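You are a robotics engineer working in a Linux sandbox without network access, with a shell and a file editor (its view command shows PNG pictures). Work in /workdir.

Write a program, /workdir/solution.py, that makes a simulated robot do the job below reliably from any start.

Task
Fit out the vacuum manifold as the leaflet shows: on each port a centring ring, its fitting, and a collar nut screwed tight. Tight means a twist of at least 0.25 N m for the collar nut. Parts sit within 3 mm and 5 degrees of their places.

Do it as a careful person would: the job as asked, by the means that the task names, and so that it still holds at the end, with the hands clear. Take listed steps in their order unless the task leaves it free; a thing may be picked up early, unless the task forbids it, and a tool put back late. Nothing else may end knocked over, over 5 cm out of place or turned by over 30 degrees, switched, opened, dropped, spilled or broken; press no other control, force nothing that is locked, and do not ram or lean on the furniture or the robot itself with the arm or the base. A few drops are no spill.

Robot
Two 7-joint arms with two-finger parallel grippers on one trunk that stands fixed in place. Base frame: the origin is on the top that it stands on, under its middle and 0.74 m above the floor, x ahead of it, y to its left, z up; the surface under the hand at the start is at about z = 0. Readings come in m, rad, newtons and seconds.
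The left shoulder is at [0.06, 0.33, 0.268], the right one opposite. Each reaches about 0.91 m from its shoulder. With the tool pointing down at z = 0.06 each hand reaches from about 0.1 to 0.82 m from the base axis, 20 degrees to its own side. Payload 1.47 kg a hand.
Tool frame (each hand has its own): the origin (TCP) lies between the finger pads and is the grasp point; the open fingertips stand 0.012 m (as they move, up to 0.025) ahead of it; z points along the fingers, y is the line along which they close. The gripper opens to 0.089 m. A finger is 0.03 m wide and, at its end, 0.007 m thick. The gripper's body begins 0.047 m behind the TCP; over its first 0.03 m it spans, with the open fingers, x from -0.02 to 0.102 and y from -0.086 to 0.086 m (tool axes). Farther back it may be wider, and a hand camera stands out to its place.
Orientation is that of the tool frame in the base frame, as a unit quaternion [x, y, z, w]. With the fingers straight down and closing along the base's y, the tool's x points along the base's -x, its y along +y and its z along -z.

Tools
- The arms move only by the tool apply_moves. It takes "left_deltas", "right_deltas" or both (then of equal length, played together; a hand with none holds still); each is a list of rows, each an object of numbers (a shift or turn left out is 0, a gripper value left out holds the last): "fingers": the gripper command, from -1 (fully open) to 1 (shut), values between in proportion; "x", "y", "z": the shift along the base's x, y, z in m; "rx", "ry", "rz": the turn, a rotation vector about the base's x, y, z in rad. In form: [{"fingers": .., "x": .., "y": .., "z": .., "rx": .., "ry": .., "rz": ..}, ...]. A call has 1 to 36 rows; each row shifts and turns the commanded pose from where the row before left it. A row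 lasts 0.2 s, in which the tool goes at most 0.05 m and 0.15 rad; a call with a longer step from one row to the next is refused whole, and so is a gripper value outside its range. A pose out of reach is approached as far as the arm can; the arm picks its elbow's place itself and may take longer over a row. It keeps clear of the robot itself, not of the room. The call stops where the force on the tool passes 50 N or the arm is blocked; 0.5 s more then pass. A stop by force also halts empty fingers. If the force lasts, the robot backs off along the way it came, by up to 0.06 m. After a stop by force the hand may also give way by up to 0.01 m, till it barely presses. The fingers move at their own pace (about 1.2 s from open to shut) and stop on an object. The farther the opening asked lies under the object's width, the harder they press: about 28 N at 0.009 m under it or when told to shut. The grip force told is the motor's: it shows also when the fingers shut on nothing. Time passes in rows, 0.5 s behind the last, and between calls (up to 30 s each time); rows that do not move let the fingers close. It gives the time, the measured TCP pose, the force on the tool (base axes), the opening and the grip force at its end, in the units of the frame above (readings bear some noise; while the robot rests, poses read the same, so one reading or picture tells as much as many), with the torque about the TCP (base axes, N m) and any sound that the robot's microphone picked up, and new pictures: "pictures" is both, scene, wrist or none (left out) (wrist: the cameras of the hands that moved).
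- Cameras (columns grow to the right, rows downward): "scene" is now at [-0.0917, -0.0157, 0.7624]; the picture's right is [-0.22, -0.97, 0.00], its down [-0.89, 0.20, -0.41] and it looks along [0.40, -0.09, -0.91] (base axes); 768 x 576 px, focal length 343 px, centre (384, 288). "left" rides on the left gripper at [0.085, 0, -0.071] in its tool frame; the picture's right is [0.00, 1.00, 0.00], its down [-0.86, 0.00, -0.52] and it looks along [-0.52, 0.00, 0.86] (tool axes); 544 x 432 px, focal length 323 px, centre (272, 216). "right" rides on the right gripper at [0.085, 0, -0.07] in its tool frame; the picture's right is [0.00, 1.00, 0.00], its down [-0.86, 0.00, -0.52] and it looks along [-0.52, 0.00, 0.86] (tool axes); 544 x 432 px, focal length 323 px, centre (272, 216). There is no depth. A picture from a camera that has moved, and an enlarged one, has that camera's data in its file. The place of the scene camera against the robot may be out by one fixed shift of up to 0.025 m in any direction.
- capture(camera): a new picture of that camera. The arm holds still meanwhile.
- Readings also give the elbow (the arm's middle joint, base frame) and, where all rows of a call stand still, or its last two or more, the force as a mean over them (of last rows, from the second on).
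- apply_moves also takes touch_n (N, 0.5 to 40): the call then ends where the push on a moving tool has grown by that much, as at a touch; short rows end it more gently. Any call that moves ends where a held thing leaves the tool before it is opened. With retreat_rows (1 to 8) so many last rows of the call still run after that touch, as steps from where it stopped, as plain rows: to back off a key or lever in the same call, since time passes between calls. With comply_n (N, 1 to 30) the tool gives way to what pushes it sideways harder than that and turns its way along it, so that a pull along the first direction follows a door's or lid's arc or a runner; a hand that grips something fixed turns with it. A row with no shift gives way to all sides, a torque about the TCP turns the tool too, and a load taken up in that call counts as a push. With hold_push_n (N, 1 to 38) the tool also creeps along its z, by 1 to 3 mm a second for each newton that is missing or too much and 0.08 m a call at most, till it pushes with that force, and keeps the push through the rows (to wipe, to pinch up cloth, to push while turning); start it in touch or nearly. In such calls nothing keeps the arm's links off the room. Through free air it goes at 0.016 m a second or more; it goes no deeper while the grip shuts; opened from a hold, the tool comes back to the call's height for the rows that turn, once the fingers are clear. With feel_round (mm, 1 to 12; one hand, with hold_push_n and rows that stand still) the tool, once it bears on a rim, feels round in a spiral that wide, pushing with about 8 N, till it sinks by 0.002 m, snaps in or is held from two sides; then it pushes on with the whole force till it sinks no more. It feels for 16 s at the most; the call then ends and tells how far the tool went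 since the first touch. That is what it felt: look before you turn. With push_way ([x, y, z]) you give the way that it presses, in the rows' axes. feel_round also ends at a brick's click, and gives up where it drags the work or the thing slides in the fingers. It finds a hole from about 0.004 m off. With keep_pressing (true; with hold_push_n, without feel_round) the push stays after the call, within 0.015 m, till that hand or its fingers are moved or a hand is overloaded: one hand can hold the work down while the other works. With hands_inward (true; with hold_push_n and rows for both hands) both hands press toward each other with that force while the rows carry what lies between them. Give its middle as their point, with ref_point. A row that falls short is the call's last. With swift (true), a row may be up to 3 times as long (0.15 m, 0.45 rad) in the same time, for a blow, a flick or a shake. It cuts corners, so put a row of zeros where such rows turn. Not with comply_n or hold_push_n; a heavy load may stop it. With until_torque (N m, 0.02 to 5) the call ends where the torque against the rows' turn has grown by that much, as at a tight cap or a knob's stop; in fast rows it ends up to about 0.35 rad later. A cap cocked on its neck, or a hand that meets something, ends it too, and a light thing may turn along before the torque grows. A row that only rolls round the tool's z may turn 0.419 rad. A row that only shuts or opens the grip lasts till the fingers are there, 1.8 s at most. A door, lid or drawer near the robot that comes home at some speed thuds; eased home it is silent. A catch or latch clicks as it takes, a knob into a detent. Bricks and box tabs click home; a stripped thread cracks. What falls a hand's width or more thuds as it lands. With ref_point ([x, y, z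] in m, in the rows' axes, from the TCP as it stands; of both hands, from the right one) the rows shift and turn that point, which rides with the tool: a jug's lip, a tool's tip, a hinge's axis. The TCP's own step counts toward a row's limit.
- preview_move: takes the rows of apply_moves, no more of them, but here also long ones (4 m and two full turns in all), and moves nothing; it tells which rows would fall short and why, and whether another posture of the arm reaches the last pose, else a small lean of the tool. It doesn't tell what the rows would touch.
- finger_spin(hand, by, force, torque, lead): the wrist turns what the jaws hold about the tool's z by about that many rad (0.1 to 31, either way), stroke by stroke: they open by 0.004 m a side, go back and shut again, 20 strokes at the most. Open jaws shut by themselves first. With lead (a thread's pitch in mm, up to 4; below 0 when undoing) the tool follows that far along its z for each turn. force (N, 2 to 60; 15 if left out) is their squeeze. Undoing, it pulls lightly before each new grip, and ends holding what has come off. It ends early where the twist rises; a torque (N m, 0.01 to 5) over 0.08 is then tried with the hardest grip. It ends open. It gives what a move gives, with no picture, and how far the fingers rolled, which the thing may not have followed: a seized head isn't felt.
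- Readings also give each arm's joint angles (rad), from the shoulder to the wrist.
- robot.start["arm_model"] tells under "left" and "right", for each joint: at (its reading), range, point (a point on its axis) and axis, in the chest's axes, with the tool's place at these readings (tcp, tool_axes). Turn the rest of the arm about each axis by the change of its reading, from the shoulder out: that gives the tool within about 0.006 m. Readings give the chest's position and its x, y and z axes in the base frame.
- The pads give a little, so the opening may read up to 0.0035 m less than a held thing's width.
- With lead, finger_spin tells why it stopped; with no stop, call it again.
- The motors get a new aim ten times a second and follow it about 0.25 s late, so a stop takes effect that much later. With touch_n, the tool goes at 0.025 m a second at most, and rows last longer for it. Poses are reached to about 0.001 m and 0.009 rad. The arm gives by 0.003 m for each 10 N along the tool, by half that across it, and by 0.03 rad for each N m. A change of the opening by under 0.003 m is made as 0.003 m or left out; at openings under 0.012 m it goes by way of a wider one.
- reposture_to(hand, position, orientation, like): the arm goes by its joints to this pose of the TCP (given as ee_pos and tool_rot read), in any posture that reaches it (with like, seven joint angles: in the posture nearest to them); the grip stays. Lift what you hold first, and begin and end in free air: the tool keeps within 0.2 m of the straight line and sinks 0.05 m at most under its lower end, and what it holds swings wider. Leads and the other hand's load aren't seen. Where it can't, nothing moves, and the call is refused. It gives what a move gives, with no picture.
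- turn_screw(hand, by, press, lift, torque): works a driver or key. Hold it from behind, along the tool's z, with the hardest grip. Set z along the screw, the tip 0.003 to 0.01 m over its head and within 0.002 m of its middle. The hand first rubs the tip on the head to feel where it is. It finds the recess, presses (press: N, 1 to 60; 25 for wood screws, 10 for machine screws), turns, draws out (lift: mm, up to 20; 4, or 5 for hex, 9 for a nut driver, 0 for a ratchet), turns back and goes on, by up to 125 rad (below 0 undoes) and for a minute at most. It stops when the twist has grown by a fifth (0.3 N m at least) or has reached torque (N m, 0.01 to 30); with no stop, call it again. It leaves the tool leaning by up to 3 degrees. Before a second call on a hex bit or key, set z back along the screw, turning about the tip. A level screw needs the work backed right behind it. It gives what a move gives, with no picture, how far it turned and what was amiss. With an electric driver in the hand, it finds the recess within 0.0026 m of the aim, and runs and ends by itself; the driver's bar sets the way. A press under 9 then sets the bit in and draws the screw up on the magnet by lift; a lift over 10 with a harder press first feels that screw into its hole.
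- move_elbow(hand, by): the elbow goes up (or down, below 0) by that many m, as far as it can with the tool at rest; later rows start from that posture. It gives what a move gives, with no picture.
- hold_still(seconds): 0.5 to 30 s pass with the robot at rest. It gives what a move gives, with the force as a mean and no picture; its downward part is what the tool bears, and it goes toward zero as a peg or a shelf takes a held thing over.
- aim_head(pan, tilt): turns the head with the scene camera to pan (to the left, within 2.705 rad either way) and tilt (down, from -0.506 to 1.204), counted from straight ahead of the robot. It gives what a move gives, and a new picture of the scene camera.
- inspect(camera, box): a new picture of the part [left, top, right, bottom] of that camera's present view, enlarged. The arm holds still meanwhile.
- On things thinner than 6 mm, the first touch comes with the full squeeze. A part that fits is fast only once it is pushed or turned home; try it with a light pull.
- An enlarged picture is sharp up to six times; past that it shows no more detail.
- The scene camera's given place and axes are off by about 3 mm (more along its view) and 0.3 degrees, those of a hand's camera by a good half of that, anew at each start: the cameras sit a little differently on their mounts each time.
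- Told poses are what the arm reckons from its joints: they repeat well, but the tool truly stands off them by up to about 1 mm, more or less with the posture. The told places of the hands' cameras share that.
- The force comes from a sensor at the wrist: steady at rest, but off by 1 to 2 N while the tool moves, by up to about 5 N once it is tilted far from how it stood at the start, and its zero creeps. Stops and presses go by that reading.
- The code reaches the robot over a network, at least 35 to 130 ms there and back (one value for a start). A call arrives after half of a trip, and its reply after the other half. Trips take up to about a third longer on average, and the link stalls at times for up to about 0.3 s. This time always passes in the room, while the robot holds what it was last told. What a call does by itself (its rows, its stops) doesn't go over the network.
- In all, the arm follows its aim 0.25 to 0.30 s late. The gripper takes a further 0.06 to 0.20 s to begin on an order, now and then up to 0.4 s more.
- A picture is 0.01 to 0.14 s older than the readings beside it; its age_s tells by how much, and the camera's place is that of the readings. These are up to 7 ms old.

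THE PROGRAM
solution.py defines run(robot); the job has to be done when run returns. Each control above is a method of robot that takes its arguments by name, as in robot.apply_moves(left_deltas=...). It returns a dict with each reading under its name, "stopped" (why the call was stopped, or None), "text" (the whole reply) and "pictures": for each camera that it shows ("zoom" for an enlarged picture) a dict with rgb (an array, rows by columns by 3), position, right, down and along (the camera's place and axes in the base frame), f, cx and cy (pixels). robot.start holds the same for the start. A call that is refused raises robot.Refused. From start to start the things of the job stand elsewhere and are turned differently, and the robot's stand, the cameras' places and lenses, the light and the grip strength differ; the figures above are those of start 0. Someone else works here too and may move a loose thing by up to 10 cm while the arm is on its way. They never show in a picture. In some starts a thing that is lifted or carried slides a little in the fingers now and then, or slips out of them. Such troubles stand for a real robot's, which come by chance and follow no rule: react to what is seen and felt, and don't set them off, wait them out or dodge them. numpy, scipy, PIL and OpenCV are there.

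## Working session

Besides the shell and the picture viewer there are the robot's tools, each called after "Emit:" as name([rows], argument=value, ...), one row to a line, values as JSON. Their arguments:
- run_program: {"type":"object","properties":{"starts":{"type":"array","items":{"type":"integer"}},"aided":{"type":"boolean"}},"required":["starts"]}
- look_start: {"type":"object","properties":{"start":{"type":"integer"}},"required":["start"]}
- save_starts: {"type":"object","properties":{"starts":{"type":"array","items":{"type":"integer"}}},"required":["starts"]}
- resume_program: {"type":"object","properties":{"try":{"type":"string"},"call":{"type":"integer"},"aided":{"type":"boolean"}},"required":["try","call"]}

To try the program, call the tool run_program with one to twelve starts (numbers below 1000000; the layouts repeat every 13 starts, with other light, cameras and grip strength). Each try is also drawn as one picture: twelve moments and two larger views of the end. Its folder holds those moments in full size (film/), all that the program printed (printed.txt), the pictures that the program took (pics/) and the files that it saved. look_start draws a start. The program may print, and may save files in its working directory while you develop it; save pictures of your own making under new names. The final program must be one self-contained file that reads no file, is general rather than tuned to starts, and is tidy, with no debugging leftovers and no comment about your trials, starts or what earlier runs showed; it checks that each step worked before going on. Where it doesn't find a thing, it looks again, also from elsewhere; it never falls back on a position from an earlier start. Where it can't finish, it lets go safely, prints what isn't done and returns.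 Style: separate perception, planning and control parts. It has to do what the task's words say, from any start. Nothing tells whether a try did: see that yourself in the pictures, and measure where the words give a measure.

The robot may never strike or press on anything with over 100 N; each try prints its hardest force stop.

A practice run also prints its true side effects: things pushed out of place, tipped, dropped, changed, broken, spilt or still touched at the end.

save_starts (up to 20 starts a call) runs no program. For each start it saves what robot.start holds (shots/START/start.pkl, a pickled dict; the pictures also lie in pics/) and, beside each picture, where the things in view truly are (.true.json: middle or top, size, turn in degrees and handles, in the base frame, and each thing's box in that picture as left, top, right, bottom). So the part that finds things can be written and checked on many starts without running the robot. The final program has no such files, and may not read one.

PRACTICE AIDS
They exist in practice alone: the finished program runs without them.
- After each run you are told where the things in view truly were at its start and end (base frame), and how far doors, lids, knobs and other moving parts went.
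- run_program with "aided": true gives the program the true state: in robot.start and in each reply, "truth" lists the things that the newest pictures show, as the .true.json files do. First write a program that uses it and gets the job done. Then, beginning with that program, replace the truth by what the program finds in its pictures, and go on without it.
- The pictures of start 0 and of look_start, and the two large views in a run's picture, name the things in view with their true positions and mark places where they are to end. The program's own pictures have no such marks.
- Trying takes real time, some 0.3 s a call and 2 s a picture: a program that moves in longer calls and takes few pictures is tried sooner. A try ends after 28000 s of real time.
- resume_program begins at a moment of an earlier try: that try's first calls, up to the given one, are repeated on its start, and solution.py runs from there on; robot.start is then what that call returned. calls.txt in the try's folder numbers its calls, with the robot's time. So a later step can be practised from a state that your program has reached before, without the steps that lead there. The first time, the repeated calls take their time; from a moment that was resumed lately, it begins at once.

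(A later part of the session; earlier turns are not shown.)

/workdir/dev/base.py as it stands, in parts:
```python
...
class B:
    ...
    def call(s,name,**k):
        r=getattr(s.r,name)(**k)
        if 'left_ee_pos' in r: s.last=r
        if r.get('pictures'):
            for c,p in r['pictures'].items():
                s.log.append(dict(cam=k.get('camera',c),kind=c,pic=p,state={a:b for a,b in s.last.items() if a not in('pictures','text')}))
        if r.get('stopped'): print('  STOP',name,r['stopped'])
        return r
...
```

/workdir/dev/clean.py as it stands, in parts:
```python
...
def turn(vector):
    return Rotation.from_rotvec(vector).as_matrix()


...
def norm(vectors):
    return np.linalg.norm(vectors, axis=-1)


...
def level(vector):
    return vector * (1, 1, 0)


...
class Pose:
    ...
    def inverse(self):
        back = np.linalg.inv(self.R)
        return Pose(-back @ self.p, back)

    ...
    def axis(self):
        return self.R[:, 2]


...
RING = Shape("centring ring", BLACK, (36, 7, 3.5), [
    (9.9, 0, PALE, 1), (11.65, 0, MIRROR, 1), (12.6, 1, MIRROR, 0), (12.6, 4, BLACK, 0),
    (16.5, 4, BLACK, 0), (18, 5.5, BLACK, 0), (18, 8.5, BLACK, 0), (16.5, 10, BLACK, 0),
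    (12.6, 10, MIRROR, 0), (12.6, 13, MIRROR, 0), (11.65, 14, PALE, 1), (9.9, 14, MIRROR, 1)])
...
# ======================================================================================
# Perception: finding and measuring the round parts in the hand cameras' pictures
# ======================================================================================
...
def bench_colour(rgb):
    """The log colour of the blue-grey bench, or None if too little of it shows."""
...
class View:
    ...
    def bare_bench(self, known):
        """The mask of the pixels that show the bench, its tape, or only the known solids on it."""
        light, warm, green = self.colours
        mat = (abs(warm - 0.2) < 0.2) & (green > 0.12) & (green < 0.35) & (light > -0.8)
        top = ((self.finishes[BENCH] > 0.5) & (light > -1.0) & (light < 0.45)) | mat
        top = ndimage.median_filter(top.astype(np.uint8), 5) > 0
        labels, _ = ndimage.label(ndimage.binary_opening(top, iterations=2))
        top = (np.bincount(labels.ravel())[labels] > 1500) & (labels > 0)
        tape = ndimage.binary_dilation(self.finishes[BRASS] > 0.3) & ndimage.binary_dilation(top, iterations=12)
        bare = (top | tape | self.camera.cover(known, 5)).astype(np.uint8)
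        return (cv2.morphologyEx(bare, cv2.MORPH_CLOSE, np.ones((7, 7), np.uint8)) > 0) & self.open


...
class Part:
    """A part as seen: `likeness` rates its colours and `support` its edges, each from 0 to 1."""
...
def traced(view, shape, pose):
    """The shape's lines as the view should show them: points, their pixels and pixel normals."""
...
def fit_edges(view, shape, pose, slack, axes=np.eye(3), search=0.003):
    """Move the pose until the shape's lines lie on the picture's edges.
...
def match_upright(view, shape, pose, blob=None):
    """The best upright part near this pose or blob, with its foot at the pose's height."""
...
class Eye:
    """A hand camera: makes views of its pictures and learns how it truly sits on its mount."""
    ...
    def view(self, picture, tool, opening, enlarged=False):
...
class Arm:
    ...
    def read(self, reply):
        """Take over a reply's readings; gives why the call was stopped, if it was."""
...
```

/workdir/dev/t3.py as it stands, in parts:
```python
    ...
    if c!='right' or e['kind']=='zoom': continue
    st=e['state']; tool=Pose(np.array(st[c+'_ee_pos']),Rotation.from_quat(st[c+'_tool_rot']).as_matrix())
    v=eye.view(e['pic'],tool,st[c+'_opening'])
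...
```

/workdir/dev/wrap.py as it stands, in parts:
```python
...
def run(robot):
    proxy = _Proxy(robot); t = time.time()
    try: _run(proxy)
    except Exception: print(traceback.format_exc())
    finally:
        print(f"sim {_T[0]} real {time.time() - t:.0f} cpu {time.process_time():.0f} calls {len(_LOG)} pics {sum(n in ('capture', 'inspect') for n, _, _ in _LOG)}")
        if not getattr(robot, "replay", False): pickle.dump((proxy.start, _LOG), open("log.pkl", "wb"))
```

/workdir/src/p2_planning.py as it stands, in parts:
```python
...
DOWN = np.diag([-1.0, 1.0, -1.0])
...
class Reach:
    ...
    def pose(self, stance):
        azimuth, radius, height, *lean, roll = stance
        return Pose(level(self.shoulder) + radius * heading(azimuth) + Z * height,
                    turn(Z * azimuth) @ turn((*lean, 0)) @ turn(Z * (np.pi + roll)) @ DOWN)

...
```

Emit:
run_program(starts=[0], aided=true)

```text
start 0: the program ran to its end; ended at 238 s after 164 calls; force stops 0; side effects: none; picture: runs/009_start0/film.png
truly, at the start (base frame, m): centring ring middle [0.143, -0.063, 0.007], turned -12.0 degrees; vent plug middle [0.516, 0.184, 0.024], turned 163.0 degrees; centring ring middle [0.189, 0.172, 0.007], turned 82.0 degrees; vacuum sensor middle [0.384, -0.065, 0.026], turned -140.0 degrees; centring ring middle [0.261, 0.108, 0.007], turned 3.0 degrees; hose nozzle middle [0.129, 0.017, 0.024], turned -1.0 degrees; collar nut middle [0.322, -0.283, 0.013], turned -104.0 degrees; collar nut middle [0.155, -0.183, 0.013], turned 109.0 degrees; collar nut middle [0.374, -0.162, 0.013], turned 107.0 degrees; leaflet middle [0.558, -0.095, 0.133], turned -90.0 degrees; stirrer gland middle [0.262, -0.469, 0.077], turned -90.0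 degrees; stem thermometer middle [0.2, -0.469, 0.049], turned -90.0 degrees; scrap tray middle [0.29, 0.287, 0.018], turned -90.0 degrees; paddle stirrer middle [0.475, -0.565, 0.09], turned -90.0 degrees; hand nut middle [0.26, 0.426, 0.084], turned -90.0 degrees; gland cap middle [0.3, -0.58, 0.007], turned -90.0 degrees
truly, at the end (base frame, m): centring ring middle [0.114, -0.021, 0.007], turned 34.0 degrees; vent plug middle [0.516, 0.184, 0.024], turned 163.0 degrees; centring ring middle [0.189, 0.172, 0.007], turned 82.0 degrees; vacuum sensor middle [0.384, -0.065, 0.026], turned -140.0 degrees; centring ring middle [0.261, -0.018, 0.079], turned -30.0 degrees; hose nozzle middle [0.129, 0.017, 0.024], turned -1.0 degrees; collar nut middle [0.322, -0.283, 0.013], turned -104.0 degrees; collar nut middle [0.155, -0.183, 0.013], turned 109.0 degrees; collar nut middle [0.374, -0.162, 0.013], turned 107.0 degrees; hand nut middle [0.26, 0.518, 0.084], turned -90.0 degrees; stirrer gland middle [0.262, -0.469, 0.077], turned -90.0 degrees; stem thermometer middle [0.2, -0.469, 0.049], turned -90.0 degrees; pump cover middle [0.26, 0.472, 0.077], turned -90.0 degrees; hand nut middle [0.26, 0.426, 0.084], turned -90.0 degrees; bearing plate middle [0.26, 0.472, 0.061], turned -90.0 degrees; wear plate middle [0.26, 0.472, 0.052], turned -90.0 degrees
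61.2, -17.9, 73.6] ax[-0.001, -0.002, 1.0] l0.95 s0.94> 
[221 #161] > fit ring 1 2
[221 #161] > pick_up <ring [115.3, -20.8, 0.0] ax[0.0, 0.0, 1.0] l0.95 s0.98> [left,right]
centring ring for GAUGE: there is no clear way for the hand
[221 #161] > back_off 
[225 #162] > pick_up <ring [115.3, -20.8, 0.0] ax[0.0, 0.0, 1.0] l0.95 s0.98> [left,right]
centring ring for GAUGE: there is no clear way for the hand
[225 #162] > back_off 
[225 #162] > pick_up <ring [115.3, -20.8, 0.0] ax[0.0, 0.0, 1.0] l0.95 s0.98> [left,right]
centring ring for GAUGE: there is no clear way for the hand
[225 #162] > back_off 
[225 #162] > pick_up <ring [115.3, -20.8, 0.0] ax[0.0, 0.0, 1.0] l0.95 s0.98> [left,right]
centring ring for GAUGE: there is no clear way for the hand
[225 #162] > back_off 
[225 #162] > pick_up <ring [115.3, -20.8, 0.0] ax[0.0, 0.0, 1.0] l0.95 s0.98> [left,right]
centring ring for GAUGE: there is no clear way for the hand
[225 #162] > back_off 
[225 #162] > pick_up <ring [115.3, -20.8, 0.0] ax[0.0, 0.0, 1.0] l0.95 s0.98> [left,right]
centring ring for GAUGE: there is no clear way for the hand
[225 #162] > back_off 
[225 #162] > pick_up <ring [115.3, -20.8, 0.0] ax[0.0, 0.0, 1.0] l0.95 s0.98> [left,right]
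centring ring for GAUGE: there is no clear way for the hand
[225 #162] > back_off 
[225 #162] > pick_up <ring [115.3, -20.8, 0.0] ax[0.0, 0.0, 1.0] l0.95 s0.98> [left,right]
centring ring for GAUGE: there is no clear way for the hand
[225 #162] > back_off 
[225 #162] > pick_up <ring [115.3, -20.8, 0.0] ax[0.0, 0.0, 1.0] l0.95 s0.98> [left,right]
centring ring for GAUGE: there is no clear way for the hand
[225 #162] > back_off 
[225 #162] > pick_up <ring [115.3, -20.8, 0.0] ax[0.0, 0.0, 1.0] l0.95 s0.98> [left,right]
centring ring for GAUGE: there is no clear way for the hand
[225 #162] > back_off 
[225 #162] > pick_up <ring [115.3, -20.8, 0.0] ax[0.0, 0.0, 1.0] l0.95 s0.98> [left,right]
centring ring for GAUGE: there is no clear way for the hand
[225 #162] > back_off 
[225 #162] > pick_up <ring [115.3, -20.8, 0.0] ax[0.0, 0.0, 1.0] l0.95 s0.98> [left,right]
centring ring for GAUGE: there is no clear way for the hand
[225 #162] > back_off 
Stopped: the centring ring would not go on GAUGE.
[225 #162] > finish 
Not done: the vent plug on VENT, the collar nut on VENT, the centring ring on GAUGE, the vacuum sensor on GAUGE, the collar nut on GAUGE, the centring ring on HOSE, the hose nozzle on HOSE, the collar nut on HOSE.
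sim 237.9 real 217 cpu 26 calls 164 pics 38
```

```bash
cd /workdir && head -60 runs/009_start0/printed.txt | cut -c1-330; tail -5 runs/009_start0/calls.txt | cut -c1-200
```

```text
[0 #4]    look  -> . +<nut [375.7, -164.0, 0.0] ax[0.0, 0.0, 1.0] l0.96 s0.85> +<plug [517.7, 185.8, -0.0] ax[0.0, 0.0, 1.0] l0.93 s0.71> +<sensor [385.2, -65.4, -0.0] ax[0.0, 0.0, 1.0] l0.82 s0.93>
[0 #6]    look  -> . +<nut [322.3, -283.2, 0.0] ax[0.0, 0.0, 1.0] l0.97 s0.76>
[13 #11]    approach 0.0890 -> <goal right [150.7, -97.1, 330.0] st[1.2, 0.25, 0.33, 0.0, 0.0, 2.2] c0.03> 
[13 #17]    look  -> . +<ring [189.2, 173.2, 0.0] ax[0.0, 0.0, 1.0] l0.87 s0.98> +<nut [155.1, -182.2, 0.0] ax[0.0, 0.0, 1.0] l0.92 s0.84> +<nozzle [128.9, 17.6, -0.0] ax[0.0, 0.0, 1.0] l0.89 s0.87> +<ring [261.5, 109.1, 0.0] ax[0.0, 0.0, 1.0] l0.97 s0.98> +<ring [142.8, -62.5, 0.0] ax[0.0, 0.0, 1.0] l0.90 s0.91>
[13 #17] > study_ports right
[18 #20]    approach 0.0890 -> <goal right [260.4, -107.3, 200.0] st[0.84, 0.3, 0.2, 0.0, 0.0, 2.1] c0.00> 
[18 #21]    look  -> . 
[23 #23]    approach 0.0890 -> <goal right [260.4, -107.3, 270.0] st[0.84, 0.3, 0.27, 0.0, 0.0, 0.7] c0.00> 
[23 #24]    look  -> . 
[29 #27]    approach 0.0890 -> <goal right [260.4, -107.3, 170.0] st[0.84, 0.3, 0.17, 0.0, 0.0, -0.7] c0.00> 
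[29 #28]    look  -> . 
[34 #31]    approach 0.0890 -> <goal right [260.4, -107.3, 230.0] st[0.84, 0.3, 0.23, 0.0, 0.0, -2.1] c0.00> 
[34 #32]    look  -> . 
[34 #32]    calibrate  -> . n10 [0.6, 0.4, -0.0] [-0.1, -2.3, -1.7]
[34 #32] > study_ports left
[50 #38]    approach 0.0890 -> <goal left [260.3, -108.1, 200.0] st[-1.14, 0.48, 0.2, 0.0, 0.0, 2.1] c0.00> 
[50 #39]    look  -> . 
[55 #41]    approach 0.0890 -> <goal left [260.3, -108.1, 270.0] st[-1.14, 0.48, 0.27, 0.0, 0.0, 0.7] c0.00> 
[55 #42]    look  -> . 
[60 #44]    approach 0.0890 -> <goal left [260.3, -108.1, 170.0] st[-1.14, 0.48, 0.17, 0.0, 0.0, -0.7] c0.00> 
[60 #45]    look  -> . 
[65 #48]    approach 0.0890 -> <goal left [260.3, -108.1, 230.0] st[-1.14, 0.48, 0.23, 0.0, 0.0, -2.1] c0.00> 
[65 #49]    look  -> . 
[65 #49]    calibrate  -> . n10 [0.3, -1.0, 1.4] [0.9, -0.4, -0.3]
[65 #49] > fit ring 0 3
[65 #49] > pick_up <ring [141.7, -61.0, 0.0] ax[0.0, 0.0, 1.0] l0.90 s0.91> [left,right]
[71 #52]    approach 0.0500 -> <goal left [141.7, -61.0, 27.6] st[-1.37, 0.4, 0.03, 0.0, 0.0, -1.51] c0.00> 
[71 #53]    look  -> . 
[77 #56]    grip left <ring [143.2, -61.8, 0.0] ax[0.0, 0.0, 1.0] l0.90 s0.91> -> False tcp[143.7, -62.1, 27.2] F[0.1, 0.6, 0.6] op0.032 sq0.1
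centring ring for VENT: the fingers did not get hold of it
[80 #58] > back_off 
[82 #59] > pick_up <ring [143.2, -61.8, 0.0] ax[0.0, 0.0, 1.0] l0.90 s0.91> [left,right]
[88 #62]    approach 0.0500 -> <goal left [143.2, -61.8, 27.6] st[-1.36, 0.4, 0.03, 0.0, 0.0, 0.05] c0.00> 
[88 #64]    look  -> . +<ring [68.3, -113.7, 0.0] ax[0.0, 0.0, 1.0] l0.80 s0.99> -ring
[88 #64] > lose <ring [143.2, -61.8, 0.0] ax[0.0, 0.0, 1.0] l0.90 s0.91>
centring ring for VENT: it is no longer where it was
[88 #64] > back_off 
[92 #65] > pick_up <ring [68.3, -113.7, 0.0] ax[0.0, 0.0, 1.0] l0.80 s0.99> [left,right]
      PREVIEW left hand would fall short: row 4 (row 4: the arm would meet the other arm; short by 0.027 m and 0.07 rad; another posture of the arm reaches the last pose)
[96 #69]    approach 0.0500 -> <goal left [68.3, -113.7, 27.6] st[-1.55, 0.44, 0.03, 0.0, 0.0, 0.77] c0.00> 
[96 #70]    look  -> . 
[102 #73]    grip left <ring [68.5, -113.0, 0.0] ax[0.0, 0.0, 1.0] l0.80 s0.99> -> True tcp[69.0, -112.5, 27.4] F[0.0, 0.5, 1.1] op0.0328 sq1.8 held<ring [69.0, -112.5, 0.0] ax[-0.0, -0.0, 1.0] l1.00 s1.00>
[103 #74] > put_on 0
[108 #77]    approach 0.0500 -> <goal left [260.1, -16.9, 99.4] st[-1.05, 0.4, 0.1, -0.0, 0.0, 0.79] c0.00> 
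[108 #78]    find_held <pose [260.4, -16.1, 153.9]> <ring [0.2, 0.0, 27.4] ax[-0.004, 0.0, -1.0] l1.00 s1.00> 0.0328 -> <ring [2.2, 0.0, 25.4] ax[-0.009, 0.0, -1.0] l1.00 s0.99> 
[108 #78]    line_up 0 <port [260.1, -17.0, 60.0] ax[0.0, 0.0, 1.0] l1.00 s1.00> -> <port [259.8, -17.7, 60.0] ax[0.0, 0.0, 1.0] l0.98 s0.96> 
[112 #81]    lower_onto <port [259.8, -17.7, 60.0] ax[0.0, 0.0, 1.0] l0.98 s0.96> -> False tcp[258.4, -16.8, 100.9] F[0.3, 1.0, 1.1] op0.0328 sq2.1 held<ring [260.4, -17.4, 75.5] ax[-0.005, 0.002, 1.0] l1.00 s1.00>
[114 #83]    find_held <pose [259.6, -17.2, 153.4]> <ring [2.2, 0.0, 25.4] ax[-0.009, 0.0, -1.0] l1.00 s0.99> 0.0328 -> <ring [3.0, 0.1, 24.3] ax[0.018, 0.0, -1.0] l1.00 s0.95> 
[114 #83]    line_up 0 <port [260.1, -17.0, 60.0] ax[0.0, 0.0, 1.0] l1.00 s1.00> -> <port [259.9, -17.6, 60.0] ax[0.0, 0.0, 1.0] l0.98 s0.94> 
[120 #88]    lower_onto <port [259.9, -17.6, 60.0] ax[0.0, 0.0, 1.0] l0.98 s0.94> -> False tcp[257.3, -17.0, 101.2] F[0.4, 0.4, 1.0] op0.0328 sq1.3 held<ring [260.6, -18.1, 77.0] ax[0.001, 0.007, 1.0] l1.00 s1.00>
[122 #90]    find_held <pose [259.2, -17.0, 153.6]> <ring [3.0, 0.1, 24.3] ax[0.018, 0.0, -1.0] l1.00 s0.95> 0.0328 -> <ring [2.0, -0.1, 24.8] ax[0.105, -0.0, -0.994] l1.00 s0.97> 
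[122 #90]    line_up 0 <port [260.1, -17.0, 60.0] ax[0.0, 0.0, 1.0] l1.00 s1.00> -> <port [259.8, -17.5, 60.0] ax[0.0, 0.0, 1.0] l0.98 s0.93> 
[125 #92]    lower_onto <port [259.8, -17.5, 60.0] ax[0.0, 0.0, 1.0] l0.98 s0.93> -> False tcp[255.7, -15.9, 101.3] F[0.7, 0.8, 1.0] op0.0328 sq1.8 held<ring [260.2, -17.0, 76.8] ax[0.0, -0.001, 1.0] l1.00 s1.00>
centring ring for VENT: it would not go down on its seat
[126 #93] > back_off 
[126 #93] > lose <ring [261.7, -17.6, 128.5] ax[0.11, -0.026, 0.994] l1.00 s1.00>
[133 #96]      heard: thud
[133 #96]    approach 0.0890 -> <goal left [373.6, 7.1, 330.0] st[-0.8, 0.45, 0.33, 0.0, 0.0, 1.1] c0.00> 
[133 #98]    look  -> . +<ring [113.6, -20.2, 0.0] ax[0.0, 0.0, 1.0] l0.95 s0.98> -ring
[133 #98] > pick_up <ring [260.8, 110.0, 0.0] ax[0.0, 0.0, 1.0] l0.97 s0.98> [left,right]
160 221.2 s apply_moves
161 221.3 s inspect
162 224.8 s apply_moves
163 231.6 s preview_move
164 237.9 s apply_moves
```

```bash
cd /workdir && sed -n 60,110p runs/009_start0/printed.txt | cut -c1-260 | grep -v "look  -> . $"; cat > dev/lg.py <<'EOF'
import sys,json,pickle,time,glob
sys.path.insert(0,'/workdir/dev'); from clean import *; import clean as S
def load(run):
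    f=glob.glob(f'/workdir/runs/{int(run):03d}_*/log.pkl')[0]
    return pickle.load(open(f,'rb'))
def state(L,n):
    for k in range(n-1,-1,-1):
        if isinstance(L[k][2],dict) and 'left_ee_pos' in L[k][2]: return L[k][2]
def toolof(st,c): return Pose(np.array(st[c+'_ee_pos']),Rotation.from_quat(st[c+'_tool_rot']).as_matrix())
def pic(L,n):
    name,k,r=L[n-1]; p=dict(next(iter(r['pictures'].values()))); p['rgb']=cv2.imdecode(p['rgb'],1); return p
def getview(L,n,corr=None):
    """view of call number n (1-based); gives view, tool, opening"""
    name,k,r=L[n-1]; c=k['camera']; st=state(L,n); eye=Eye()
    if corr is not None: eye.correction=Pose(np.array(corr[:3])/1000,turn(np.array(corr[3:])/1000))
    for j in range(n,0,-1):
        if L[j-1][0]=='capture' and L[j-1][1]['camera']==c:
            b=bench_colour(pic(L,j)['rgb'])
            if b is not None: eye.bench=b; break
    return eye.view(pic(L,n),toolof(st,c),st[c+'_opening'],True),toolof(st,c),st[c+'_opening']
def draw(v,parts=(),txt='',gamma=.7,mask=True):
    im=(255*(v.rgb/255.)**gamma); 
    if mask: im[~v.open]=im[~v.open]*0.75+(0,20,0)
    im=im.astype(np.uint8)
    for part,col in zip(parts,[(255,0,0),(0,255,0),(0,255,255),(255,0,255)]*5):
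        for q in traced(v,part.shape,part.pose)[1]: cv2.circle(im,(int(round(q[0])),int(round(q[1]))),1 if v.camera.f>500 else 0,col,-1)
    cv2.putText(im,txt,(2,14),0,0.5,(255,255,0)); return im
def tile(ims,cols,out='/workdir/view/a.png',s=1):
    ims=[cv2.resize(i,None,fx=s,fy=s,interpolation=cv2.INTER_AREA) for i in ims]
    h=max(i.shape[0] for i in ims); w=max(i.shape[1] for i in ims); rows=-(-len(ims)//cols)
    M=np.zeros((rows*h,cols*w,3),np.uint8)
    for k,i in enumerate(ims): M[k//cols*h:k//cols*h+i.shape[0],k%cols*w:k%cols*w+i.shape[1]]=i
    cv2.imwrite(out,M[...,::-1])
def truth(L,n,name=None,near=None,r=0.05):
    return [(t['name'],t['centre'],t['tilt']) for t in L[n-1][2].get('truth',[]) if (name is None or name in t['name']) and (near is None or norm(level(np.array(t['centre'])-near))<r)]
def mm(v): return np.round(np.asarray(v)*1000,1).tolist()
def fmt(a): return f"<{a.shape.name.split()[-1]} {mm(a.pose.p)} ax{np.round(a.pose.axis, 3).tolist()} l{a.likeness:.2f} s{a.support:.2f}>"
EOF
cat > /tmp/a.py <<'EOF'
exec(open('/workdir/dev/lg.py').read())
st,L=load(9)
print(L[52][2].keys(), L[77][2].keys())
ims=[]
for n in (53,64,70,78,83,90):
    v,tool,op=getview(L,n,[0.3,-1,1.4,.9,-.4,-.3]); T=truth(L,n,'ring',tool.p); print(n,T,[mm(tool.inverse()@np.array(t[1])) for t in T]); ims.append(draw(v,txt=str(n),gamma=.55))
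for n in range(50,66): print(n,L[n-1][0],L[n-1][2].get('time_s'),truth(L,n,'ring',np.array([.1,-.08,0]),.1))
tile(ims,3)
EOF
python3 /tmp/a.py
```

```text
[133 #98] > pick_up <ring [260.8, 110.0, 0.0] ax[0.0, 0.0, 1.0] l0.97 s0.98> [left,right]
[138 #100]    approach 0.0500 -> <goal left [260.8, 110.0, 27.6] st[-0.83, 0.3, 0.03, 0.0, 0.0, 1.35] c0.00> 
[144 #104]    grip left <ring [261.5, 108.0, 0.0] ax[0.0, 0.0, 1.0] l0.97 s0.98> -> True tcp[261.8, 108.2, 27.2] F[-0.1, 0.7, 1.8] op0.0328 sq2.4 held<ring [261.4, 108.2, 0.0] ax[0.003, -0.005, 1.0] l1.00 s1.00>
[146 #105] > put_on 0
[149 #108]    approach 0.0500 -> <goal left [260.5, -16.9, 99.2] st[-1.05, 0.4, 0.1, -0.0, 0.0, 1.31] c0.00> 
[149 #109]    find_held <pose [260.8, -17.0, 153.4]> <ring [-0.4, 0.0, 27.2] ax[-0.0, -0.0, -1.0] l1.00 s1.00> 0.0324 -> <ring [0.7, -0.1, 25.5] ax[-0.002, -0.0, -1.0] l1.00 s0.98> 
[149 #109]    line_up 0 <port [260.1, -17.0, 60.0] ax[0.0, 0.0, 1.0] l1.00 s1.00> -> <port [260.0, -17.5, 60.0] ax[0.0, 0.0, 1.0] l0.97 s0.93> 
[154 #113]    lower_onto <port [260.0, -17.5, 60.0] ax[0.0, 0.0, 1.0] l0.97 s0.93> -> False tcp[259.9, -18.3, 101.2] F[0.5, 0.7, 1.1] op0.0324 sq2.0 held<ring [260.5, -17.9, 75.7] ax[0.0, -0.004, 1.0] l1.00 s1.00>
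[156 #115]    find_held <pose [259.6, -16.4, 152.6]> <ring [0.7, -0.1, 25.5] ax[-0.002, -0.0, -1.0] l1.00 s0.98> 0.0324 -> <ring [0.5, 0.0, 25.0] ax[0.055, -0.0, -0.998] l1.00 s0.98> 
[156 #115]    line_up 0 <port [260.1, -17.0, 60.0] ax[0.0, 0.0, 1.0] l1.00 s1.00> -> <port [259.8, -17.6, 60.0] ax[0.0, 0.0, 1.0] l0.97 s0.92> 
[159 #117]    lower_onto <port [259.8, -17.6, 60.0] ax[0.0, 0.0, 1.0] l0.97 s0.92> -> False tcp[258.3, -18.0, 101.0] F[0.8, 0.6, 1.2] op0.0328 sq2.1 held<ring [260.1, -17.5, 76.1] ax[0.0, -0.001, 1.0] l1.00 s1.00>
[161 #119]    find_held <pose [259.7, -16.6, 153.2]> <ring [0.5, 0.0, 25.0] ax[0.055, -0.0, -0.998] l1.00 s0.98> 0.0324 -> <ring [0.1, -0.4, 24.9] ax[0.138, 0.0, -0.99] l1.00 s0.98> 
[161 #119]    line_up 0 <port [260.1, -17.0, 60.0] ax[0.0, 0.0, 1.0] l1.00 s1.00> -> <port [259.9, -17.4, 60.0] ax[0.0, 0.0, 1.0] l0.98 s0.93> 
[164 #121]    lower_onto <port [259.9, -17.4, 60.0] ax[0.0, 0.0, 1.0] l0.98 s0.93> -> False tcp[256.9, -18.8, 101.4] F[0.5, 0.6, 1.4] op0.0328 sq1.6 held<ring [260.3, -17.5, 76.7] ax[-0.003, 0.001, 1.0] l1.00 s1.00>
centring ring for VENT: it would not go down on its seat
[165 #122] > back_off 
[168 #123] > set_down left
[171 #125]    approach 0.0500 -> <goal left [290.3, 119.7, 27.2] st[-0.74, 0.31, 0.03, -0.06, 0.02, 1.26] c0.04> 
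[179 #129] > pick_up <ring [288.8, 118.9, 1.9] ax[0.174, 0.098, 0.98] l1.00 s1.00> [left,right]
[181 #131]    approach 0.0500 -> <goal left [287.7, 118.2, 30.7] st[-0.75, 0.31, 0.03, -0.24, 0.08, 1.26] c0.19> 
[181 #133]    look  -> . +<ring [288.9, 118.4, 0.0] ax[0.0, 0.0, 1.0] l0.97 s1.00> -ring
[187 #136]    grip left <ring [290.1, 119.0, 1.9] ax[0.0, 0.0, 1.0] l1.00 s1.00> -> True tcp[287.6, 117.9, 31.2] F[0.7, 0.4, 1.2] op0.0331 sq2.4 held<ring [290.0, 119.2, 1.9] ax[-0.0, 0.0, 1.0] l1.00 s1.00>
[189 #137] > set_down left
[191 #139]    approach 0.0500 -> <goal left [387.6, 158.6, 29.3] st[-0.48, 0.37, 0.03, -0.21, 0.13, 1.01] c-0.78> 
[198 #143] > pick_up <ring [390.3, 159.9, 1.5] ax[0.003, 0.001, 1.0] l1.00 s1.00> [left,right]
[201 #145]    approach 0.0500 -> <goal left [390.3, 159.9, 29.1] st[-0.48, 0.37, 0.03, 0.0, 0.0, 1.0] c0.01> 
[201 #146]    look  -> . +<ring [389.1, 159.2, 0.0] ax[0.0, 0.0, 1.0] l1.00 s1.00> -ring
[210 #152]    grip left <ring [389.1, 159.2, 0.0] ax[0.0, 0.0, 1.0] l1.00 s1.00> -> True tcp[389.2, 159.0, 27.9] F[0.0, 0.0, 1.2] op0.0328 sq2.4 held<ring [389.2, 159.0, 0.0] ax[-0.001, 0.001, 1.0] l1.00 s1.00>
[212 #153] > put_on 0
[215 #155]    approach 0.0500 -> <goal left [260.1, -17.0, 99.9] st[-1.05, 0.4, 0.1, -0.0, 0.0, 1.05] c0.00> 
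[215 #156]    find_held <pose [259.7, -17.2, 153.7]> <ring [0.1, 0.0, 27.9] ax[-0.002, -0.0, -1.0] l1.00 s1.00> 0.0328 -> <ring [-1.2, 0.1, 27.9] ax[-0.002, 0.0, -1.0] l1.00 s0.92> 
[215 #156]    line_up 0 <port [260.1, -17.0, 60.0] ax[0.0, 0.0, 1.0] l1.00 s1.00> -> <port [259.8, -17.7, 60.0] ax[0.0, 0.0, 1.0] l0.99 s0.93> 
[219 #158]    lower_onto <port [259.8, -17.7, 60.0] ax[0.0, 0.0, 1.0] l0.99 s0.93> -> True tcp[260.8, -17.6, 101.1] F[0.1, 0.6, 0.1] op0.0328 sq1.9 held<ring [259.5, -17.6, 73.2] ax[0.002, -0.004, 1.0] l1.00 s1.00>
[221 #161]    match_freely <ring [260.2, -17.9, 72.0] ax[0.0, 0.0, 1.0] l0.95 s0.93> -> <ring [261.2, -17.9, 73.6] ax[-0.001, -0.002, 1.0] l0.95 s0.94> 
[221 #161] > fit ring 1 2
[221 #161] > pick_up <ring [115.3, -20.8, 0.0] ax[0.0, 0.0, 1.0] l0.95 s0.98> [left,right]
centring ring for GAUGE: there is no clear way for the hand
[221 #161] > back_off 
[225 #162] > pick_up <ring [115.3, -20.8, 0.0] ax[0.0, 0.0, 1.0] l0.95 s0.98> [left,right]
centring ring for GAUGE: there is no clear way for the hand
[225 #162] > back_off 
[225 #162] > pick_up <ring [115.3, -20.8, 0.0] ax[0.0, 0.0, 1.0] l0.95 s0.98> [left,right]
centring ring for GAUGE: there is no clear way for the hand
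[225 #162] > back_off 
[225 #162] > pick_up <ring [115.3, -20.8, 0.0] ax[0.0, 0.0, 1.0] l0.95 s0.98> [left,right]
centring ring for GAUGE: there is no clear way for the hand
[225 #162] > back_off 
[225 #162] > pick_up <ring [115.3, -20.8, 0.0] ax[0.0, 0.0, 1.0] l0.95 s0.98> [left,right]
centring ring for GAUGE: there is no clear way for the hand
[225 #162] > back_off Traceback (most recent call last):
  File "/tmp/a.py", line 2, in <module>
    st,L=load(9)
         ~~~~^^^
  File "<string>", line 4, in load
IndexError: list index out of range
```

View /workdir/view/a.png

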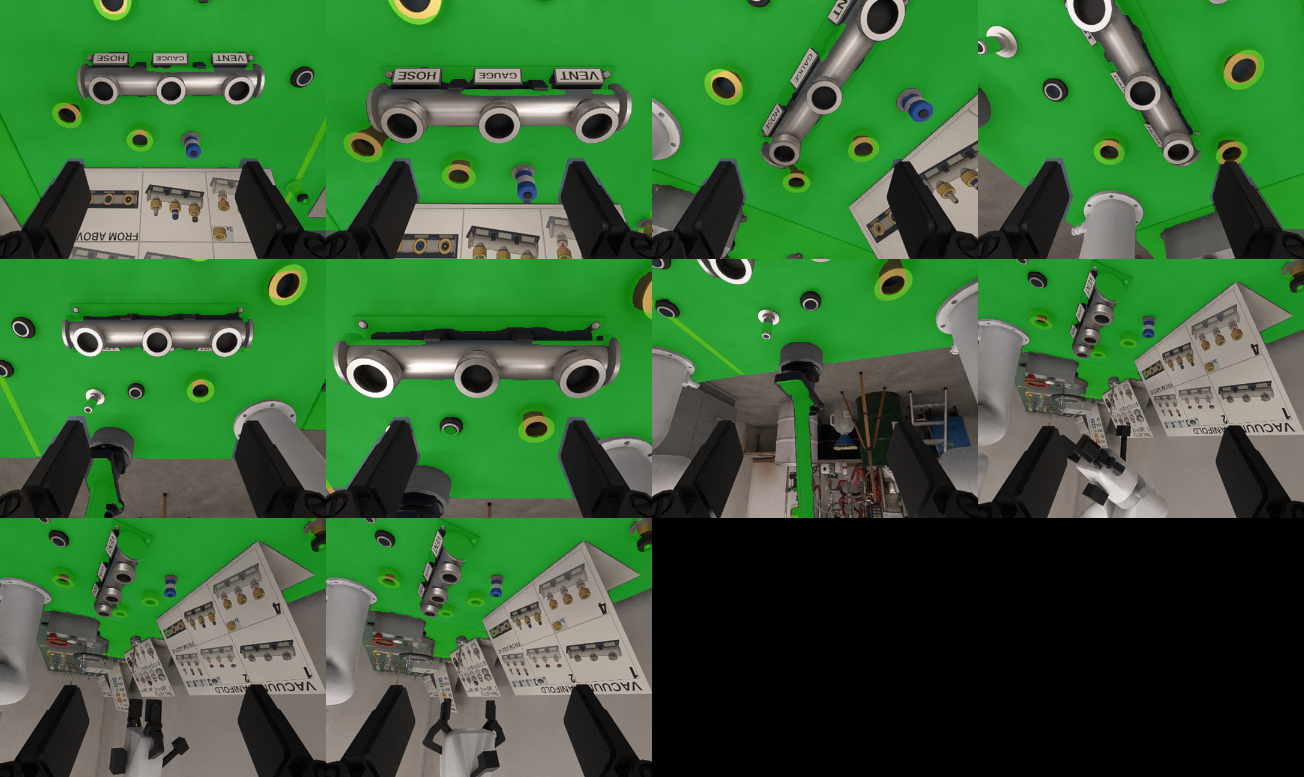

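```bash
cd /workdir && ls -la runs/009_start0 runs/00[456]*/log.pkl; ls runs/009_start0/pics | wc -l; ls runs/009_start0/pics | tr '\n' ' '; du -sh runs/009_start0/pics; ls runs; tail -3 runs/009_start0/printed.txt
```

```text
-rw-r--r-- 1 agent agent 13358243 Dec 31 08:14 runs/004_start0/log.pkl
-rw-r--r-- 1 agent agent 31127911 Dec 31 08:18 runs/005_start0/log.pkl
-rw-r--r-- 1 agent agent 39583673 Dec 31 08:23 runs/006_start0/log.pkl

runs/009_start0:
total 1432
drwxr-xr-x 4 agent agent    4096 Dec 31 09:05 .
drwxr-xr-x 9 agent agent    4096 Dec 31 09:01 ..
-rw-r--r-- 1 agent agent    3610 Jan  1  1970 calls.txt
drwxr-xr-x 2 agent agent    4096 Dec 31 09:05 film
-rw-r--r-- 1 agent agent 1355882 Jan  1  1970 film.png
drwxr-xr-x 2 agent agent    4096 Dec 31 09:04 pics
-rw-r--r-- 1 agent agent   12423 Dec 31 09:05 printed.txt
-rw-r--r-- 1 agent agent   69629 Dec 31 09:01 solution.py
82
000_left.json 000_left.png 000_right.json 000_right.png 000_scene.json 000_scene.png 001_left.json 001_left.png 002_zoom.json 002_zoom.png 003_zoom.json 003_zoom.png 004_zoom.json 004_zoom.png 005_right.json 005_right.png 006_zoom.json 006_zoom.png 013_right.json 013_right.png 014_zoom.json 014_zoom.png 016_zoom.json 016_zoom.png 017_zoom.json 017_zoom.png 018_zoom.json 018_zoom.png 019_zoom.json 019_zoom.png 023_right.json 023_right.png 027_right.json 027_right.png 032_right.json 032_right.png 037_right.json 037_right.png 046_left.json 046_left.png 049_left.json 049_left.png 053_left.json 053_left.png 058_left.json 058_left.png 063_left.json 063_left.png 076_left.json 076_left.png 077_zoom.json 077_zoom.png 084_left.json 084_left.png 094_zoom.json 094_zoom.png 100_zoom.json 100_zoom.png 108_zoom.json 108_zoom.png 116_left.json 116_left.png 117_zoom.json 117_zoom.png 121_left.json 121_left.png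 130_zoom.json 130_zoom.png 137_zoom.json 137_zoom.png 141_zoom.json 141_zoom.png 156_left.json 156_left.png 157_zoom.json 157_zoom.png 172_left.json 172_left.png 183_zoom.json 183_zoom.png 189_zoom.json 189_zoom.png 13M	runs/009_start0/pics
002_start12
003_start0
004_start0
005_start0
006_start0
007_start9
009_start0
[225 #162] > finish 
Not done: the vent plug on VENT, the collar nut on VENT, the centring ring on GAUGE, the vacuum sensor on GAUGE, the collar nut on GAUGE, the centring ring on HOSE, the hose nozzle on HOSE, the collar nut on HOSE.
sim 237.9 real 217 cpu 26 calls 164 pics 38
```

```bash
cd /workdir && sed -i 's/if not getattr(robot, "replay", False): /if type(robot).__name__ != "Replay": /' dev/wrap.py && cat > /tmp/a.py <<'EOF'
exec(open('/workdir/dev/lg.py').read())
d=pickle.load(open('shots/0/start.pkl','rb')); eye=Eye(); t0=toolof(d,'left'); mount=t0.inverse()@eye.view(d['pictures']['left'],t0,0.089).camera.pose
ims=[]
for n,op,ld in (('094',.0328,(0.2,27.4)),('100',.0328,(0.2,27.4)),('108',.0328,(0.2,27.4)),('130',.0324,(-.4,27.2)),('183',.0328,(0.1,27.9)),('189',.05,None)):
    p=json.load(open(f'runs/009_start0/pics/{n}_zoom.json')); p['rgb']=cv2.imread(f'runs/009_start0/pics/{n}_zoom.png')[...,::-1].copy()
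    eye.correction=Pose(np.zeros(3)); tool=eye.view(p,t0,op,True).camera.pose@mount.inverse()
    eye.correction=Pose(np.array([.3,-1,1.4])/1000,turn(np.array([.9,-.4,-.3])/1000)); v=eye.view(p,tool,op,True)
    parts=[]
    if ld:
        for sx,sy in ((1,.91),(1.02,.92),(1.03,.93),(1.045,.94),(1.03,.95),(1.045,.92)):
            pose,s=fit_edges(v,RING,tool@Pose(np.array([ld[0],0,ld[1]])/1000,np.diag([sx,sy,1])@DOWN),(0.004,0.003,0.002,0.002,0.1,1e-6),tool.R)
            q=tool.inverse()@pose; print(n,sx,sy,mm(q.p),q.axis.round(3),round(s,2))
            if sx==1: parts.append(Part(RING,pose))
    else: parts=[match_upright(v,RING,Pose(np.array([.26,-.0177,.072])))]
    ims.append(draw(v,parts,n,.5))
tile(ims,3)
EOF
python3 /tmp/a.py
```

```text
094 1 0.91 [1.9, 0.8, 24.9] [-0.008  0.    -1.   ] 0.99
094 1.02 0.92 [1.1, 0.8, 25.8] [-0.017  0.    -1.   ] 0.99
094 1.03 0.93 [0.5, 0.8, 26.4] [-0.021  0.    -1.   ] 0.99
094 1.045 0.94 [-0.2, 0.8, 27.2] [-0.027  0.    -1.   ] 0.99
094 1.03 0.95 [-0.4, 0.8, 27.3] [-0.016  0.    -1.   ] 0.99
094 1.045 0.92 [0.6, 0.8, 26.3] [-0.031  0.    -1.   ] 0.99
100 1 0.91 [-1.1, 0.7, 27.1] [-0.003 -0.    -1.   ] 0.8
100 1.02 0.92 [1.8, 0.7, 25.0] [ 0.004 -0.    -1.   ] 0.87
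100 1.03 0.93 [0.2, 0.7, 26.4] [ 0.038 -0.001 -0.999] 0.98
100 1.045 0.94 [-0.6, 0.7, 27.2] [ 0.032 -0.001 -0.999] 0.98
100 1.03 0.95 [-0.7, 0.7, 27.2] [ 0.042 -0.001 -0.999] 0.99
100 1.045 0.92 [0.2, 0.7, 26.4] [ 0.029 -0.    -1.   ] 0.96
108 1 0.91 [0.3, 0.7, 26.1] [ 0.027  0.    -1.   ] 0.67
108 1.02 0.92 [-0.5, 0.7, 27.0] [ 0.019  0.    -1.   ] 0.7
108 1.03 0.93 [1.3, 0.7, 25.6] [ 0.045  0.    -0.999] 0.8
108 1.045 0.94 [-0.4, 0.7, 27.1] [ 0.08  -0.001 -0.997] 0.96
108 1.03 0.95 [-0.1, 0.7, 26.8] [ 0.071 -0.    -0.997] 0.92
108 1.045 0.92 [1.9, 0.7, 25.3] [ 0.017  0.    -1.   ] 0.72
130 1 0.91 [-0.3, 0.7, 25.5] [-0.    -0.001 -1.   ] 0.98
130 1.02 0.92 [-1.1, 0.7, 26.3] [-0.01  -0.001 -1.   ] 0.98
130 1.03 0.93 [-1.7, 0.8, 27.0] [-0.013 -0.001 -1.   ] 0.98
130 1.045 0.94 [-2.5, 0.8, 27.8] [-0.02  -0.001 -1.   ] 0.98
130 1.03 0.95 [-2.6, 0.8, 27.9] [-0.009 -0.    -1.   ] 0.96
130 1.045 0.92 [-1.6, 0.8, 26.9] [-0.024 -0.    -1.   ] 0.98
183 1 0.91 [0.5, 0.8, 25.6] [-0.006 -0.    -1.   ] 0.96
183 1.02 0.92 [-0.3, 0.8, 26.5] [-0.016 -0.    -1.   ] 0.96
183 1.03 0.93 [-0.9, 0.8, 27.1] [-0.019 -0.    -1.   ] 0.97
183 1.045 0.94 [-1.6, 0.8, 27.9] [-0.026 -0.    -1.   ] 0.97
183 1.03 0.95 [-1.8, 0.8, 28.0] [-0.015 -0.    -1.   ] 0.96
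183 1.045 0.92 [-0.8, 0.8, 27.1] [-0.03 -0.   -1.  ] 0.98
```

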